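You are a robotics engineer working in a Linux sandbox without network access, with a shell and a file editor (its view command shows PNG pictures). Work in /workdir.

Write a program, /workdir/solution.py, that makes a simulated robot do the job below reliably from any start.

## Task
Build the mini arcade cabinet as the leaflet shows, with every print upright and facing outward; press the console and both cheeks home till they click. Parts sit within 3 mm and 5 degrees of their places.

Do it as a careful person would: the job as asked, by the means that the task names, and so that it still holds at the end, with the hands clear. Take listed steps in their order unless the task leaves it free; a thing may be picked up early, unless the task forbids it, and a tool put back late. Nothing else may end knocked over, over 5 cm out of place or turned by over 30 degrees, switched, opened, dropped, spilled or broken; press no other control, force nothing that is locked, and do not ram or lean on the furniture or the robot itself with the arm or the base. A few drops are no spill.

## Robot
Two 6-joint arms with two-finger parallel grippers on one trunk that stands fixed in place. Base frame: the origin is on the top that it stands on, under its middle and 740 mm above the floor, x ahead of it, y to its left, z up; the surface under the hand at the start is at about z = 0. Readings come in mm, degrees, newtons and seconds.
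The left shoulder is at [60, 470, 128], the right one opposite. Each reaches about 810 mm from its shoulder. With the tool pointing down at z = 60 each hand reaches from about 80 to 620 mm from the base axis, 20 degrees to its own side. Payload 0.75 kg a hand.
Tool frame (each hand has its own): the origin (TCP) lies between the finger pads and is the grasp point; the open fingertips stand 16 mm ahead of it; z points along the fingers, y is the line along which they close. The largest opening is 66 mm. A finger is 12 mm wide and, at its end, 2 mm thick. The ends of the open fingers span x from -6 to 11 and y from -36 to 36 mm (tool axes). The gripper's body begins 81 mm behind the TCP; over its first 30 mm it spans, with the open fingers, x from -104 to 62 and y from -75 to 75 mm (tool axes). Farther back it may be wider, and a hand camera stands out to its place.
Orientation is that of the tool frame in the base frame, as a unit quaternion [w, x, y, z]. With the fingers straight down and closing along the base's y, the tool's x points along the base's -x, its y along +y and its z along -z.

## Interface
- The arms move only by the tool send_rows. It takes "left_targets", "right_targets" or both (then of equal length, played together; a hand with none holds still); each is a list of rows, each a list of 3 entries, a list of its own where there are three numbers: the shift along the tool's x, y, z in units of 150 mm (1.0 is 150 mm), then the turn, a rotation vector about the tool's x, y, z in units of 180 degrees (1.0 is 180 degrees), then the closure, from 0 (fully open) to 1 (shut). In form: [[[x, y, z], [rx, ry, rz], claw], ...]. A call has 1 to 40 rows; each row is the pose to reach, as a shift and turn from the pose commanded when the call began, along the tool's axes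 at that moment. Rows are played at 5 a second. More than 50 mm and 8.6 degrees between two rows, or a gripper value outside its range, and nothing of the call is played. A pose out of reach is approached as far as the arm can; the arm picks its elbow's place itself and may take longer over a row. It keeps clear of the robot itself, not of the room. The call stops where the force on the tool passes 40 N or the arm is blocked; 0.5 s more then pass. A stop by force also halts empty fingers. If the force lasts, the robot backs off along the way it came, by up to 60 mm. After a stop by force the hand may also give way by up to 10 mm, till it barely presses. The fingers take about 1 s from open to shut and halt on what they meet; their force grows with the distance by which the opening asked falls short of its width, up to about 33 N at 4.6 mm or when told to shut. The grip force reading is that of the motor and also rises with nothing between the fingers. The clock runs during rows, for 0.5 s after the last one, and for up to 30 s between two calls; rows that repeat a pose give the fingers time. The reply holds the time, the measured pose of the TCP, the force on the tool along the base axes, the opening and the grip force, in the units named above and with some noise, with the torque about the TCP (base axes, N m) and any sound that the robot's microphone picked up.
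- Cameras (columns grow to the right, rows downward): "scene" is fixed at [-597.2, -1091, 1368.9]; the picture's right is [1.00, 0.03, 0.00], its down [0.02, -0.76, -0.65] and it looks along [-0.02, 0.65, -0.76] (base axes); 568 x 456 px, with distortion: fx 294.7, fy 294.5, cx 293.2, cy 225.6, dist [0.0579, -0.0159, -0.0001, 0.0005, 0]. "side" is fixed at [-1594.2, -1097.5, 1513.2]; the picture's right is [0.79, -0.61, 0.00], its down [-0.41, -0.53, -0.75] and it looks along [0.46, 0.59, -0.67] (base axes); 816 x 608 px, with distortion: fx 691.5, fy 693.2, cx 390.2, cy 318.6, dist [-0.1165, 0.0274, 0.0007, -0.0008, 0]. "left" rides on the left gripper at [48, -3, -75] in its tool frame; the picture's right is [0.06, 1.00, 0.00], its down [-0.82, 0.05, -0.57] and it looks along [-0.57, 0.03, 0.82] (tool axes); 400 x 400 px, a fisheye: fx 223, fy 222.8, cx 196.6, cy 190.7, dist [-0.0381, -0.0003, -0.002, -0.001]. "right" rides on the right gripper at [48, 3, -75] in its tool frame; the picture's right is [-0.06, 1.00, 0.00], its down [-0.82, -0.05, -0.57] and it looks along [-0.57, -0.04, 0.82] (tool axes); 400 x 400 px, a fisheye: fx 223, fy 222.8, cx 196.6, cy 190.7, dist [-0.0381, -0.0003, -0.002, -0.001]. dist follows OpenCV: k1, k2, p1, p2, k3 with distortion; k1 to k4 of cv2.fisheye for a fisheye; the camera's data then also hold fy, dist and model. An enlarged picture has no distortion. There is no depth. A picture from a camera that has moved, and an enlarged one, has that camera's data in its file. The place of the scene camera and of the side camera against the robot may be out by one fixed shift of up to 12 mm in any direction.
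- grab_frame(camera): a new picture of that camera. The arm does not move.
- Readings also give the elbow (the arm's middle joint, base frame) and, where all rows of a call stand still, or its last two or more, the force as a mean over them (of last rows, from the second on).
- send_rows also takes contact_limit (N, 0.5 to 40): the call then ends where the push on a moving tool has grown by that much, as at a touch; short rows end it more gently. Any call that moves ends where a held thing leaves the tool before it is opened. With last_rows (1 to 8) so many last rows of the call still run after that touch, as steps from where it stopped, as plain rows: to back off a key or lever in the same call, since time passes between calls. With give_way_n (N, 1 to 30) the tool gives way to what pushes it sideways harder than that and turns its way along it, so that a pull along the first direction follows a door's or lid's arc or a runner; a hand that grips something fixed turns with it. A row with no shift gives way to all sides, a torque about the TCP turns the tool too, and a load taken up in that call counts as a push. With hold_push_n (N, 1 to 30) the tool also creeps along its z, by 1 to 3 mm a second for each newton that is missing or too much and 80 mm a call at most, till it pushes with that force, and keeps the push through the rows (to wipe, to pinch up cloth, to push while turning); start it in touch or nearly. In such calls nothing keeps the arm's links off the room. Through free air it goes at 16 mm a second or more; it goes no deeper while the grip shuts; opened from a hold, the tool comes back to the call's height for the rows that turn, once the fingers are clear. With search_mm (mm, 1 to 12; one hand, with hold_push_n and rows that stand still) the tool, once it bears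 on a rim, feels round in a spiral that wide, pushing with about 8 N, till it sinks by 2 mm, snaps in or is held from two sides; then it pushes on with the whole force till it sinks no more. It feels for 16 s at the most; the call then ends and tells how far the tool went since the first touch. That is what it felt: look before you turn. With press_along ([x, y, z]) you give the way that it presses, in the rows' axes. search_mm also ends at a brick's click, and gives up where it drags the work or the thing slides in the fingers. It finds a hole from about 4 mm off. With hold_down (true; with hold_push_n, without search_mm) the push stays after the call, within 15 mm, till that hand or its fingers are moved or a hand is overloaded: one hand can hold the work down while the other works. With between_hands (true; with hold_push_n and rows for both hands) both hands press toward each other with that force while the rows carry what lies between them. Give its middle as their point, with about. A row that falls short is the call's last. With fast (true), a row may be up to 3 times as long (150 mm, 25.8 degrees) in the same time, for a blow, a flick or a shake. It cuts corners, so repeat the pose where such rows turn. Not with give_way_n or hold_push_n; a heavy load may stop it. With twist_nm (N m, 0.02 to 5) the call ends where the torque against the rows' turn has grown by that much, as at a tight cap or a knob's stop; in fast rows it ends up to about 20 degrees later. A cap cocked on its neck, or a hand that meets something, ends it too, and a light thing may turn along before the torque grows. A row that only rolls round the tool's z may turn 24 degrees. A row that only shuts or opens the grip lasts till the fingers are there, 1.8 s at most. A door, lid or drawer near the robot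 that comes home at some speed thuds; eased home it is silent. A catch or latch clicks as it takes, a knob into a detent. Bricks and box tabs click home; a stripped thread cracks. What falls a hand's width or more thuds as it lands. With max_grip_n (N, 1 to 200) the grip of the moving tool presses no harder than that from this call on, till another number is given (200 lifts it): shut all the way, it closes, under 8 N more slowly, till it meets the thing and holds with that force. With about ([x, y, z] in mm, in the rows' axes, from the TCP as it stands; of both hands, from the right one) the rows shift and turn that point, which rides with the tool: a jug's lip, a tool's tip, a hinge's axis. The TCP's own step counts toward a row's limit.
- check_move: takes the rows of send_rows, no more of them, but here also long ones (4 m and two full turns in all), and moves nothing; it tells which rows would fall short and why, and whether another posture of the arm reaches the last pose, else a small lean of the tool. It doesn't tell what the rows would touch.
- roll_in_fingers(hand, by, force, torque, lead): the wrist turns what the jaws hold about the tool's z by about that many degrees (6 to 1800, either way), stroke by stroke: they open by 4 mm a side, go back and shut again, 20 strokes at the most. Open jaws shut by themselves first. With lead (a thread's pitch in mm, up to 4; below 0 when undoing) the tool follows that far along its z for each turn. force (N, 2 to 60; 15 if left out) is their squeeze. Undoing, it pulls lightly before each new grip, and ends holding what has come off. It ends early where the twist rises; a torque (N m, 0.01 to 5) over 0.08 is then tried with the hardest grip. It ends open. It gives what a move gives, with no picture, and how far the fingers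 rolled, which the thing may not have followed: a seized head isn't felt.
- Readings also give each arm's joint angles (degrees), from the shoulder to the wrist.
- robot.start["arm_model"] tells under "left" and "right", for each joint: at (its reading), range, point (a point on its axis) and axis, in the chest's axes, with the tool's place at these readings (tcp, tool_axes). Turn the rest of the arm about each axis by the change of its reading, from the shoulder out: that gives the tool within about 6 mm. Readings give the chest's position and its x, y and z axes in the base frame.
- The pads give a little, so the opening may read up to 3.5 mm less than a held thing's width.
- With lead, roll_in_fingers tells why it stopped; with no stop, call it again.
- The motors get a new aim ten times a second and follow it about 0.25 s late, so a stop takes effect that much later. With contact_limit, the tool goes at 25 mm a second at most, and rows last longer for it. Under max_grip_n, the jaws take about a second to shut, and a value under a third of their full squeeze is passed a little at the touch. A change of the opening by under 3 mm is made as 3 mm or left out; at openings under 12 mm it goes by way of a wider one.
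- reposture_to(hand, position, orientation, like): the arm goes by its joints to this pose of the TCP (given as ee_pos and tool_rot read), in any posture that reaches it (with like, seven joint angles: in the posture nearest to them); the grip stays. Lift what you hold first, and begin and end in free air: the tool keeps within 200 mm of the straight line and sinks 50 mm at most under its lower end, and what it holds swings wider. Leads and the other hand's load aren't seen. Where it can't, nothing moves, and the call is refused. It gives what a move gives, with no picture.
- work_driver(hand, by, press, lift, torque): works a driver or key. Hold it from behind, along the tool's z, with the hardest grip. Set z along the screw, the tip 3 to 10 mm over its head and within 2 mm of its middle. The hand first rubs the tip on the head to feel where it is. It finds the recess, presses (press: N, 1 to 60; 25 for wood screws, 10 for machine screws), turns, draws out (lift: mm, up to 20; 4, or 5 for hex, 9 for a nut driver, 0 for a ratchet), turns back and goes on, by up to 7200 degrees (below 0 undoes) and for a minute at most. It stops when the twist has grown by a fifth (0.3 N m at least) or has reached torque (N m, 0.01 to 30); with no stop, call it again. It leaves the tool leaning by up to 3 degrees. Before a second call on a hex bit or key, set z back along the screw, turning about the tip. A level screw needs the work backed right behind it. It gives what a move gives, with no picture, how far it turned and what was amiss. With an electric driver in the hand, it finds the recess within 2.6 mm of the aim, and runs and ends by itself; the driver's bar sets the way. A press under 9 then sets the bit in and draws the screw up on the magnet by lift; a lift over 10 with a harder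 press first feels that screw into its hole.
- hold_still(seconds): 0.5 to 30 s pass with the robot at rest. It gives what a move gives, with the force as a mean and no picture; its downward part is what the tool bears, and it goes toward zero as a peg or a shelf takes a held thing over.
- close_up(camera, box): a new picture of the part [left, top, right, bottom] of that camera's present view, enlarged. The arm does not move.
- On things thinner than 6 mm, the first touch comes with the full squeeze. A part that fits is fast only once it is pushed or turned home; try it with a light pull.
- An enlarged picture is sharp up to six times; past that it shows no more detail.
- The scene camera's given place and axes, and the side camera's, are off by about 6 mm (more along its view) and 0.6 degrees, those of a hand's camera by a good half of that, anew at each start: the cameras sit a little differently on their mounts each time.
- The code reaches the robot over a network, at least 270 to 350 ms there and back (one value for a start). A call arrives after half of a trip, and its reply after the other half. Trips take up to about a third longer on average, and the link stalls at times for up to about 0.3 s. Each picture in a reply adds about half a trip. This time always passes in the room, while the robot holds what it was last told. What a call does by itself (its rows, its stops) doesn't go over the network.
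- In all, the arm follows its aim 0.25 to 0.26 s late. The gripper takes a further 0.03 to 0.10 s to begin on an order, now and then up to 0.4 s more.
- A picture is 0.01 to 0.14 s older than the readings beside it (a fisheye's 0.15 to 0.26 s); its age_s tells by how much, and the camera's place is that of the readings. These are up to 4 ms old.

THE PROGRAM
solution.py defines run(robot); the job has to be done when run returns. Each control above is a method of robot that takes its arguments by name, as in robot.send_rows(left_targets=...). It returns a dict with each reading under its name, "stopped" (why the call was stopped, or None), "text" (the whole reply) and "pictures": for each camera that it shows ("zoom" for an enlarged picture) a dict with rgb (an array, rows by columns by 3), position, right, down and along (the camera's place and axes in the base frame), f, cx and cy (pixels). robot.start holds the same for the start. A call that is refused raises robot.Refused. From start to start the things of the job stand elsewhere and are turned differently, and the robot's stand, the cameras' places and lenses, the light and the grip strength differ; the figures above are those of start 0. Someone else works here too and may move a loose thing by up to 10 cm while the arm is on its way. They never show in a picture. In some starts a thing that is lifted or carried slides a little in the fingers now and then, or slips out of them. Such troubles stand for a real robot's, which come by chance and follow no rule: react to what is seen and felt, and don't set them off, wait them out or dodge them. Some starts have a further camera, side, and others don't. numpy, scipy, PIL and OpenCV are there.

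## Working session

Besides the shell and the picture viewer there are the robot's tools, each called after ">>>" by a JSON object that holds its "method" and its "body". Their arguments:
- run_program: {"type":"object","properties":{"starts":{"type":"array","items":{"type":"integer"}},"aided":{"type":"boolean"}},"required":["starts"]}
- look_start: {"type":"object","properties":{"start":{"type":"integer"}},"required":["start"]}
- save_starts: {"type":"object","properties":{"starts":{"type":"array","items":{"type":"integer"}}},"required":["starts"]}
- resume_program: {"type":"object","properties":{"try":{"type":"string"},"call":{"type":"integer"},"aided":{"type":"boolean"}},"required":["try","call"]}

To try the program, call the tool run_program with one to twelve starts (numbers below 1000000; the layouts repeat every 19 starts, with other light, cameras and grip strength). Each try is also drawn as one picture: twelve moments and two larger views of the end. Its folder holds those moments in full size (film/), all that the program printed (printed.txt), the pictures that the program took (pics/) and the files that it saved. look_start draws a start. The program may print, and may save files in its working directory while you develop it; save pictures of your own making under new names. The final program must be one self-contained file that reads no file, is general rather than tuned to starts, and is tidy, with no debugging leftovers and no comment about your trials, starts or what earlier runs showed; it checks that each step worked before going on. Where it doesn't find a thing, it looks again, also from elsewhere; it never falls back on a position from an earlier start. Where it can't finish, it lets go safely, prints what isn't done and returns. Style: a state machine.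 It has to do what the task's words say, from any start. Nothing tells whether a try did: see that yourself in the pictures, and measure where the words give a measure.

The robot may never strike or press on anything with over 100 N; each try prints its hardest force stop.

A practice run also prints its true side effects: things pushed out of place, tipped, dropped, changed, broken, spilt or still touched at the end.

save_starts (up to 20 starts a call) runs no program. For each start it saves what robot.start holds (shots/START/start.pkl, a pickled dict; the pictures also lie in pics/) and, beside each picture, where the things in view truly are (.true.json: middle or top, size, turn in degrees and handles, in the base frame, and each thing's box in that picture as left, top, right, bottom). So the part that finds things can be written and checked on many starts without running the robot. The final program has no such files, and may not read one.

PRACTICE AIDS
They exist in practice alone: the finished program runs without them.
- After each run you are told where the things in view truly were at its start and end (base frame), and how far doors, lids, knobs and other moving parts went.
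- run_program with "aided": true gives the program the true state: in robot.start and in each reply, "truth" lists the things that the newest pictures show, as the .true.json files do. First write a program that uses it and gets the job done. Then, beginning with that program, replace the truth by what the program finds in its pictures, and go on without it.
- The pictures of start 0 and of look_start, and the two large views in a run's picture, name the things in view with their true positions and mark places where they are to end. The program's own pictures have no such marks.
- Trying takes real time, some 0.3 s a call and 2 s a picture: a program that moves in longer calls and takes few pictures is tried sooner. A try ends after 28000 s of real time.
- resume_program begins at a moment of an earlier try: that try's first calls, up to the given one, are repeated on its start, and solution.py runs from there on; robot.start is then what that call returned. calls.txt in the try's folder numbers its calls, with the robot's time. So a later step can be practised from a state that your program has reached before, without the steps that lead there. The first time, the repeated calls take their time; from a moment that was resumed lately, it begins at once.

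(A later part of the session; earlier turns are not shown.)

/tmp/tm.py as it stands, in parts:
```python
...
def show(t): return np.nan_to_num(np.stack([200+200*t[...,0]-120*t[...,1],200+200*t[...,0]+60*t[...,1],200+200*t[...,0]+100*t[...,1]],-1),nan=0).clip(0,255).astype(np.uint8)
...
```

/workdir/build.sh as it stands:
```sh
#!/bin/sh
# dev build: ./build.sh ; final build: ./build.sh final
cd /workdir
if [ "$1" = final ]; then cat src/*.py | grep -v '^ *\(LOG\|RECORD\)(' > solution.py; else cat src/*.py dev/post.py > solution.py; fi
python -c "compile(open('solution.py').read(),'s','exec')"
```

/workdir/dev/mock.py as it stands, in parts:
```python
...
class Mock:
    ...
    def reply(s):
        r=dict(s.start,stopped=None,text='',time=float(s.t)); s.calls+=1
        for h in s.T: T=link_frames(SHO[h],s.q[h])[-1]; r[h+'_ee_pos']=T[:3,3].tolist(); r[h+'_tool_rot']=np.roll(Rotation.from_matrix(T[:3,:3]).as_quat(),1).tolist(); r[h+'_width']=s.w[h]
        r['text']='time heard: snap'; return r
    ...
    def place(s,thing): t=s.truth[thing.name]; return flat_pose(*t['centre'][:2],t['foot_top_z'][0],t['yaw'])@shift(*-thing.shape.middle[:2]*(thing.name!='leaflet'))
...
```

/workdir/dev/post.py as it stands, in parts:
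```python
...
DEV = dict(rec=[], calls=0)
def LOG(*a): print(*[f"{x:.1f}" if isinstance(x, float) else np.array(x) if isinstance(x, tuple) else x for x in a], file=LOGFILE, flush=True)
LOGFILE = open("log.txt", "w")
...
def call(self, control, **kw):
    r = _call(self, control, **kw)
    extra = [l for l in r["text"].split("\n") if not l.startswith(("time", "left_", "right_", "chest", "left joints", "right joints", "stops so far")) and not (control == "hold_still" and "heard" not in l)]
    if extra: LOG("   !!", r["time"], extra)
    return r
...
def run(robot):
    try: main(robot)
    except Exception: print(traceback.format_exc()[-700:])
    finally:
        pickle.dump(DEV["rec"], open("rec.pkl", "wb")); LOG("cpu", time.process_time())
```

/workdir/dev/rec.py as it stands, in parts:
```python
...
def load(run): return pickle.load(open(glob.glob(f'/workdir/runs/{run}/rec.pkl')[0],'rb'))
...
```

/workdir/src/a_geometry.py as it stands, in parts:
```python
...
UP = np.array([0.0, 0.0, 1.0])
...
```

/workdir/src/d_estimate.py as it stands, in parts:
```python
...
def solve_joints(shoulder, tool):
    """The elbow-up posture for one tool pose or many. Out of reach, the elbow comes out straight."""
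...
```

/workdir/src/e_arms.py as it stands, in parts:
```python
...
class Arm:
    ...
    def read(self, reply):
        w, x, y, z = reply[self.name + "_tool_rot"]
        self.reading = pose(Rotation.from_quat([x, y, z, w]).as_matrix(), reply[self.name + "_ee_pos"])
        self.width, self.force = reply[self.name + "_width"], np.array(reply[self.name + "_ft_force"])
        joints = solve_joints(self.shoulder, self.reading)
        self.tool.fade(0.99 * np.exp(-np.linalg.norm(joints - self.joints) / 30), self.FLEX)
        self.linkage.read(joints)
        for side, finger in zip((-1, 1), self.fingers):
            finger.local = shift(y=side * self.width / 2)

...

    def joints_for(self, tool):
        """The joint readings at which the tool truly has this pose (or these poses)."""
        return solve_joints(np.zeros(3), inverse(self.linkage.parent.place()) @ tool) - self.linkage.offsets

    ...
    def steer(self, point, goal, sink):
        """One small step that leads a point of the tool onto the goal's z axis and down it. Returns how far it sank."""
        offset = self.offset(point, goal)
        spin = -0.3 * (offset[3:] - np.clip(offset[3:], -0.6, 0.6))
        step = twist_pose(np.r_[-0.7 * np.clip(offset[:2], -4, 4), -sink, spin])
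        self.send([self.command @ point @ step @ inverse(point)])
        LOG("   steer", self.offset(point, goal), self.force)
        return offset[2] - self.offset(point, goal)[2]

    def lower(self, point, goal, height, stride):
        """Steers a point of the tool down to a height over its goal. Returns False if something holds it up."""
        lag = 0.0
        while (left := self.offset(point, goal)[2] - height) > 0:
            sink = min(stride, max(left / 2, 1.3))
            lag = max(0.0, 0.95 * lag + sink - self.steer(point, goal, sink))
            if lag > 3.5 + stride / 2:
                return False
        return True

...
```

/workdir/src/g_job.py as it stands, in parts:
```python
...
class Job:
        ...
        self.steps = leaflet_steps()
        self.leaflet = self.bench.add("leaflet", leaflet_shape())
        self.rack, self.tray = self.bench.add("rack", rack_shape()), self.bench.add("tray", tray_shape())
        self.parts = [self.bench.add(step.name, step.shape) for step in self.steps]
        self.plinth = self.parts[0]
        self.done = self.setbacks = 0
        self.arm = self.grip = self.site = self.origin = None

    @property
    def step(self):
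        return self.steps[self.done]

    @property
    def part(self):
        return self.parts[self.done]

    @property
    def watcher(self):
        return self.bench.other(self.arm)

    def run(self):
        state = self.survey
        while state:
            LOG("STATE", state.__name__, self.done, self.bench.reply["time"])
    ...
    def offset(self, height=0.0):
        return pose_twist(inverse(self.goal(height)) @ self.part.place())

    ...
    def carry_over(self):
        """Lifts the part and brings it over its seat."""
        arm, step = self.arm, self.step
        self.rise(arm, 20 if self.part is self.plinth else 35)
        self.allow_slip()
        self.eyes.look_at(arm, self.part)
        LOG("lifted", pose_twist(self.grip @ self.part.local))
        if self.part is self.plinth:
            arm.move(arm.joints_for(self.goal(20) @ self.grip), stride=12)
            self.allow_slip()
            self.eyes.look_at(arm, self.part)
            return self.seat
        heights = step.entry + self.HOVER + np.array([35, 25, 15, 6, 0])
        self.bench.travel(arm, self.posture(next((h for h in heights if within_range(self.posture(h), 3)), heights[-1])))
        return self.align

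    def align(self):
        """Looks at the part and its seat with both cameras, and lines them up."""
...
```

```bash
cd /workdir && cat > /tmp/st.py <<'E'
import re,sys,glob,numpy as np
for r in sys.argv[1:]:
    state=None; rows=[]
    def flush():
        if rows:
            a=np.array(rows)
            print(r[-7:],state,'z:',' '.join(f'{z:.0f}/{f:.0f}' for z,f in zip(a[-26:,2],a[-26:,8])))
    for l in open(f'runs/{r}/log.txt'):
        if l.startswith('STATE'): flush(); rows=[]; state=' '.join(l.split()[1:3])
        if 'steer' in l: rows.append([float(x) for x in re.findall(r'-?\d+\.\d',l)])
E
python /tmp/st.py 012_start3 012_start2 | cut -c1-200
```

```text
_start3 grasp 0 z: 18/3 13/3 8/3 5/4 3/4 1/3 -0/3
_start3 seat 0 z: 24/-3 16/-3 14/-2 9/-2 7/-2 4/-3 2/-4 2/-2 -0/-0 -0/0 -0/3 -0/6
_start3 grasp 1 z: 27/3 21/3 17/4 12/4 7/3 3/3 2/3 2/4 -0/4
_start3 enter 1 z: 10/1 10/2 9/2 9/1 7/2 6/3 4/1 2/2 2/2 1/2 -0/1 -2/4 -2/6 -2/7 -5/2 -5/3 -6/1
_start3 seat 1 z: 0/4 -0/6 -0/10 -0/12
_start3 grasp 2 z: 46/2 41/3 37/4 32/3 27/3 21/4 17/3 12/3 7/3 4/4 2/4 1/3 -0/3
_start3 enter 2 z: 10/1 10/2 9/2 6/1 4/2 4/3 2/1 1/1 1/2 -1/2 -2/2 -2/3 -3/3 -4/2 -5/3
_start3 seat 2 z: 3/3 2/4 1/6 1/10 1/13 1/14
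_start3 grasp 3 z: 51/4 46/3 42/3 37/4 32/4 26/4 21/4 16/2 11/3 6/4 3/3 2/4 1/3
_start3 enter 3 z: 8/1 7/1 7/2 6/2 4/2 3/0 3/2 2/2 2/2 -0/0 -0/0 -1/4 -2/-1 -1/-1 -1/-2 -1/1 -1/3 -4/2 -4/1 -4/-0 -4/1 -4/1 -4/3 -4/3
_start3 seat 3 z: 4/2 2/2 2/7 2/9 2/11 2/11
_start3 grasp 4 z: 53/3 48/3 43/3 38/2 33/3 28/3 23/3 18/4 13/2 8/4 4/4 2/3 1/2 -0/3
_start3 enter 4 z: 11/2 10/3 8/2 8/1 8/1 4/1 4/2 5/2 1/2 1/2 1/2 -0/1 -3/2 -4/2 -5/1
_start3 seat 4 z: 3/2 2/-1 2/3 2/4 3/4
_start3 grasp 5 z: 46/3 41/4 36/3 31/2 26/3 22/3 16/3 11/4 6/4 3/4 2/3 2/3 -0/3
_start3 enter 5 z: 12/4 9/6 9/5 8/6 7/6 4/5 3/5 3/5 1/6 0/5 -2/5 -2/6 -3/5 -3/6 -4/4 -4/4 -7/4
_start3 seat 5 z: 46/3 41/4 38/4 38/4 38/3 38/1 37/4 36/2 32/2 30/5 29/6 29/5 27/-0 25/-1 24/5 19/5 14/5 10/4 6/5 5/4 3/4 3/3 2/5 2/7 2/5 1/6
_start3 grasp 6 z: 31/3 27/3 22/3 16/3 11/3 7/3 3/4 2/3 1/2 0/3
_start3 enter 6 z: 14/4 13/3 10/4 7/5 5/-2 6/3 5/4 2/4 -2/5 -4/4 -4/4 -7/5
_start3 seat 6 z: 77/4 69/4 64/4 59/3 53/4 49/3 44/2 39/4 34/2 31/4 26/3 21/3 16/1 11/3 9/2 7/2 4/2 4/2 2/1 2/2 1/5 1/7 1/6
_start3 grasp 7 z: 24/1 21/3 15/3 9/3 6/4 3/4 2/4 0/4
_start3 enter 7 z: 12/3 10/3 8/3 7/3 6/3 6/2 6/1 6/2 1/3 1/1 1/2 -1/3 -2/3 -2/2 -4/2 -5/2 -8/3
_start3 seat 7 z: 1/2 1/5 1/6 1/7
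_start2 grasp 0 z: 14/4 9/3 5/2 3/2 0/2
_start2 seat 0 z: 20/-6 21/-4 20/-4 18/-5 18/-5 17/-3 11/-2 10/-4 8/-3 6/-3 4/-2 4/-2 2/-2 1/0 0/-0 -0/2 -0/6
_start2 grasp 1 z: 26/3 21/4 16/4 10/4 5/3 3/4 3/3 2/4 0/4
_start2 enter 1 z: 13/-4 14/-3 14/-2 13/-1 13/-3 15/-3 15/-4 16/-4 16/-4 17/-5 17/0 12/0 12/-3 11/-0 11/-0 11/0 13/-4 20/-3 21/-1 20/3 16/1 16/1
_start2 enter 1 z: 7/-1 5/-1 5/0 5/1 3/1 3/3 1/3 -2/3 -2/7 -2/9 -3/10 -3/12 -3/10 -3/11 -3/12 -3/9 -3/6 -3/6 -3/6 -2/2 -2/7 -2/15 -2/14 -2/12 -3/12 -8/4
_start2 seat 1 z: -0/4 -0/4 -0/5 -0/7
_start2 grasp 2 z: 48/3 43/3 37/3 32/4 28/4 24/2 18/3 14/3 8/4 4/3 3/4 2/3 0/2
_start2 enter 2 z: 11/-1 9/-1 9/-0 9/-0 8/0 8/-0 8/1 3/0 3/-3 3/-3 6/-2
_start2 enter 2 z: 10/3 8/2 8/3 7/2 6/3 3/4 2/2 1/3 -1/2 -3/3 -4/2 -6/3
_start2 seat 2 z: 4/2 4/4 3/3 3/4 2/8 2/10 2/13
_start2 grasp 3 z: 52/2 47/3 42/3 37/4 32/3 27/4 21/4 16/3 12/3 7/4 4/4 2/4 0/3
_start2 enter 3 z: 9/-1 9/-0 8/2 8/2 6/2 5/1 4/1 4/1 2/1 1/1 0/2 -1/2 -2/2 -3/3 -4/0 -4/1 -5/1 -5/-0 -6/-3 -7/-1 -6/-3 -6/0 -7/2 -7/1 -7/2 -7/2
_start2 seat 3 z: 3/3 2/2 2/6 2/3 2/7
_start2 grasp 4 z: 51/3 46/4 41/3 36/4 32/4 26/4 21/3 16/3 10/2 6/3 4/4 2/3 1/3 -0/4
_start2 enter 4 z: 9/0 9/2 9/0 7/2 7/2 5/1 4/1 2/2 -0/1 -0/1 -1/3 -3/2 -3/2 -6/2
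_start2 seat 4 z: 4/1 3/2 2/1 2/6 2/8 2/8
_start2 grasp 5 z: 46/3 41/3 36/4 31/3 26/3 21/4 16/3 11/3 6/3 4/3 2/4 0/3
_start2 enter 5 z: 12/7 10/7 9/8 7/7 6/6 4/7 3/8 3/7 1/6 1/3 0/5 -2/4 -3/6 -5/6
_start2 seat 5 z: 11/3 8/3 7/4 7/5 7/2 7/-4 7/-2 7/2 6/3 6/1 6/3 6/1 6/-0 6/0 6/-1 6/-3 6/-2 6/-2 6/3 4/3 3/2 2/2 2/3 1/8 1/10 1/10
_start2 grasp 6 z: 33/2 29/2 24/4 18/3 13/2 9/4 5/4 3/3 2/4 -0/4
_start2 enter 6 z: 12/4 12/6 9/4 7/5 6/5 5/5 4/4 2/5 0/5 0/3 -0/4 -2/4 -5/4 -6/4
_start2 seat 6 z: 78/4 74/4 69/3 63/3 58/3 53/3 48/3 45/3 39/3 36/3 31/2 26/2 21/2 18/2 13/2 8/2 7/2 6/2 4/3 2/3 1/3 0/6 0/7 0/9 0/5
_start2 grasp 7 z: 27/3 22/4 17/5 12/4 7/4 3/4 2/2 1/5 -1/4
_start2 enter 7 z: 9/4 8/4 7/3 7/2 6/4 5/2 2/3 2/3 1/3 -1/4 -2/4 -2/4 -3/3 -4/3 -8/3
_start2 seat 7 z: 1/4 1/-0 1/2 1/5
```

```bash
cd /workdir && python - <<'E'
import re
p='src/e_arms.py'; s=open(p).read()
s=s.replace('''        self.width, self.force = reply[self.name + "_width"], np.array(reply[self.name + "_ft_force"])
''','''        self.width, self.force = reply[self.name + "_width"], np.array(reply[self.name + "_ft_force"])
        self.torque = np.array(reply[self.name + "_ft_torque"])
''')
s=s.replace('''    def joints_for(self, tool):''','''    @property
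    def push(self):
        """The downward push by the shoulder's torque alone, in which the other joints' friction does not show."""
        lever = (self.reading[:3, 3] - self.shoulder) / 1000
        axis = np.cross(lever, UP)
        return (np.cross(lever, self.force) + self.torque) @ axis / (axis @ axis)

    def joints_for(self, tool):''')
s=s.replace('LOG("   steer", self.offset(point, goal), self.force)','LOG("   steer", self.offset(point, goal), self.force, self.push, float(sink))')
s=s.replace("if lag > 3.5 + stride / 2:","if lag > 2 and self.push > 6:")
open(p,'w').write(s)
p='src/g_job.py'; s=open(p).read()
s=s.replace('''2))
            return self.align
''','''2))
            return self.carry_over if self.part is self.plinth else self.align
''')
open(p,'w').write(s)
p='dev/post.py'; s=open(p).read()
s=s.replace('''    extra = [''','''    DEV["calls"].append(dict(control=control, kw={k: len(v) if k.endswith("targets") else v for k, v in kw.items()}, time=r["time"], line=DEV["lines"], **{a.name: dict(cmd=solve_joints(a.shoulder, a.command), q=a.joints, tool=a.tool.place(), F=a.force, T=a.torque, w=a.width, opening=a.opening, g=r[a.name + "_grip_force"], push=a.push, load=a.load and a.load.name) for a in self.arms}))
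    extra = [''').replace("calls=0","calls=[], lines=0").replace('def LOG(*a): print(','def LOG(*a): DEV["lines"] += 1; print(')
s=s.replace('''; LOG("cpu"''','''; pickle.dump(DEV["calls"], open("calls.pkl", "wb")); LOG("cpu"''')
open(p,'w').write(s)
E
./build.sh; cat dev/mock.py; df -h /workdir | tail -1; du -sh runs
```

```text
"""Kinematic stand-in for planning tests: perfect sightings, no physics."""
import sys,pickle,json,glob,time,io,contextlib,os
os.chdir('/tmp')
src=open('/workdir/solution.py').read(); exec(compile(src,'/workdir/solution.py','exec'))
SHO=dict(left=np.array([60,470,128.]),right=np.array([60,-470,128.]))
FULL={'cabinet plinth':'plinth','battery pack':'battery','control console':'console','yellow side cheek':'yellow cheek','black side cheek':'black cheek','service panel':'service panel','screen panel':'screen panel','marquee roof':'roof','cabinet parts tray':'tray','panel rack':'rack','mini cabinet leaflet':'leaflet'}
class Mock:
    class Refused(Exception): pass
    def __init__(s,n):
        s.start=pickle.load(open(f'/workdir/shots/{n}/start.pkl','rb')); s.truth={FULL[t['name']]:t for f in glob.glob(f'/workdir/shots/{n}/pics/*.true.json') for t in json.load(open(f))['things'] if t['name'] in FULL}
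        s.T={h:pose(Rotation.from_quat(np.roll(s.start[h+'_tool_rot'],-1)).as_matrix(),s.start[h+'_ee_pos']) for h in('left','right')}; s.w=dict(left=66,right=66); s.t=0; s.pics=0; s.calls=0; s.q={h:solve_joints(SHO[h],T) for h,T in s.T.items()}; s.elbow=0
    def reply(s):
        r=dict(s.start,stopped=None,text='',time=float(s.t)); s.calls+=1
        for h in s.T: T=link_frames(SHO[h],s.q[h])[-1]; r[h+'_ee_pos']=T[:3,3].tolist(); r[h+'_tool_rot']=np.roll(Rotation.from_matrix(T[:3,:3]).as_quat(),1).tolist(); r[h+'_width']=s.w[h]
        r['text']='time heard: snap'; return r
    def send_rows(s,**k):
        for h in s.T:
            rows=k.get(h+'_targets')
            if rows:
                last=T0=s.T[h]; assert len(rows)<=40
                for a,b,c in rows:
                    T=T0@twist_pose(np.r_[np.array(a)*150,np.array(b)*180]); d=apart(last,T); assert d[0]<50 and d[1]<8.6,d; last=T
                    c_=solve_joints(SHO[h],T); s.q[h]=np.clip(s.q[h],c_-Arm.PLAY*.5,c_+Arm.PLAY*.5); s.elbow=max(s.elbow,link_frames(SHO[h],c_)[1][1,3])
                s.T[h]=T; s.w[h]=max(66*(1-c),s.job.step.width if s.job.done<8 else 0); s.t+=.2*len(rows)+.9
        return s.reply()
    def reposture_to(s,**k): return s.reply()
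    def hold_still(s,**k): return s.reply()
    def close_up(s,camera,box): s.pics+=1; return dict(pictures=dict(zoom=s.start['pictures'][camera]))
    def grab_frame(s,camera): s.pics+=1; return s.start
    def place(s,thing): t=s.truth[thing.name]; return flat_pose(*t['centre'][:2],t['foot_top_z'][0],t['yaw'])@shift(*-thing.shape.middle[:2]*(thing.name!='leaflet'))
Arm.PLAY=Arm.PLAY*0
Estimate.measure=lambda self,camera,picture,frames,slack=None:{f:Sighting(f.place_in(camera),np.zeros(6),np.eye(6)*.05,.9) for f in frames}
def search(picture,camera,group,others,around,reach): return [(1,m.place([t for t in m.job.bench.things if t.shape is group[0][0]][0]))]
def RECORD(*a): pass
_lb=Eyes.locate_board
def lb(self,arm,board): _lb(self,arm,board); board.put(None,m.place(board),NUDGE)
Eyes.locate_board=lb
if __name__=='__main__':
  for n in map(int,sys.argv[1:]):
    m=Mock(n%19); t=time.time(); out=LOGFILE=io.StringIO()
    with contextlib.redirect_stdout(out):
        try:
            m.job=Job(m)
            if n>=19:
                for a in m.job.bench.arms: a.linkage.correct(np.random.default_rng(n+len(a.name)).normal(size=6)*[.5,.6,.6,2.2,1,2.2])
            m.job.run(); res=f'done {m.job.done}'
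        except Exception: res=traceback.format_exc()[-600:]
    L=out.getvalue(); open(f'/tmp/mock{n}.txt','w').write(L); print(n,res,round(m.t),m.pics,m.calls,round(time.time()-t),round(m.elbow),[l for l in L.split('\n') if l.startswith(('site','In the'))][:3],flush=True)
/dev/vda        252G  2.1G   80G   3% /
608M	runs
```

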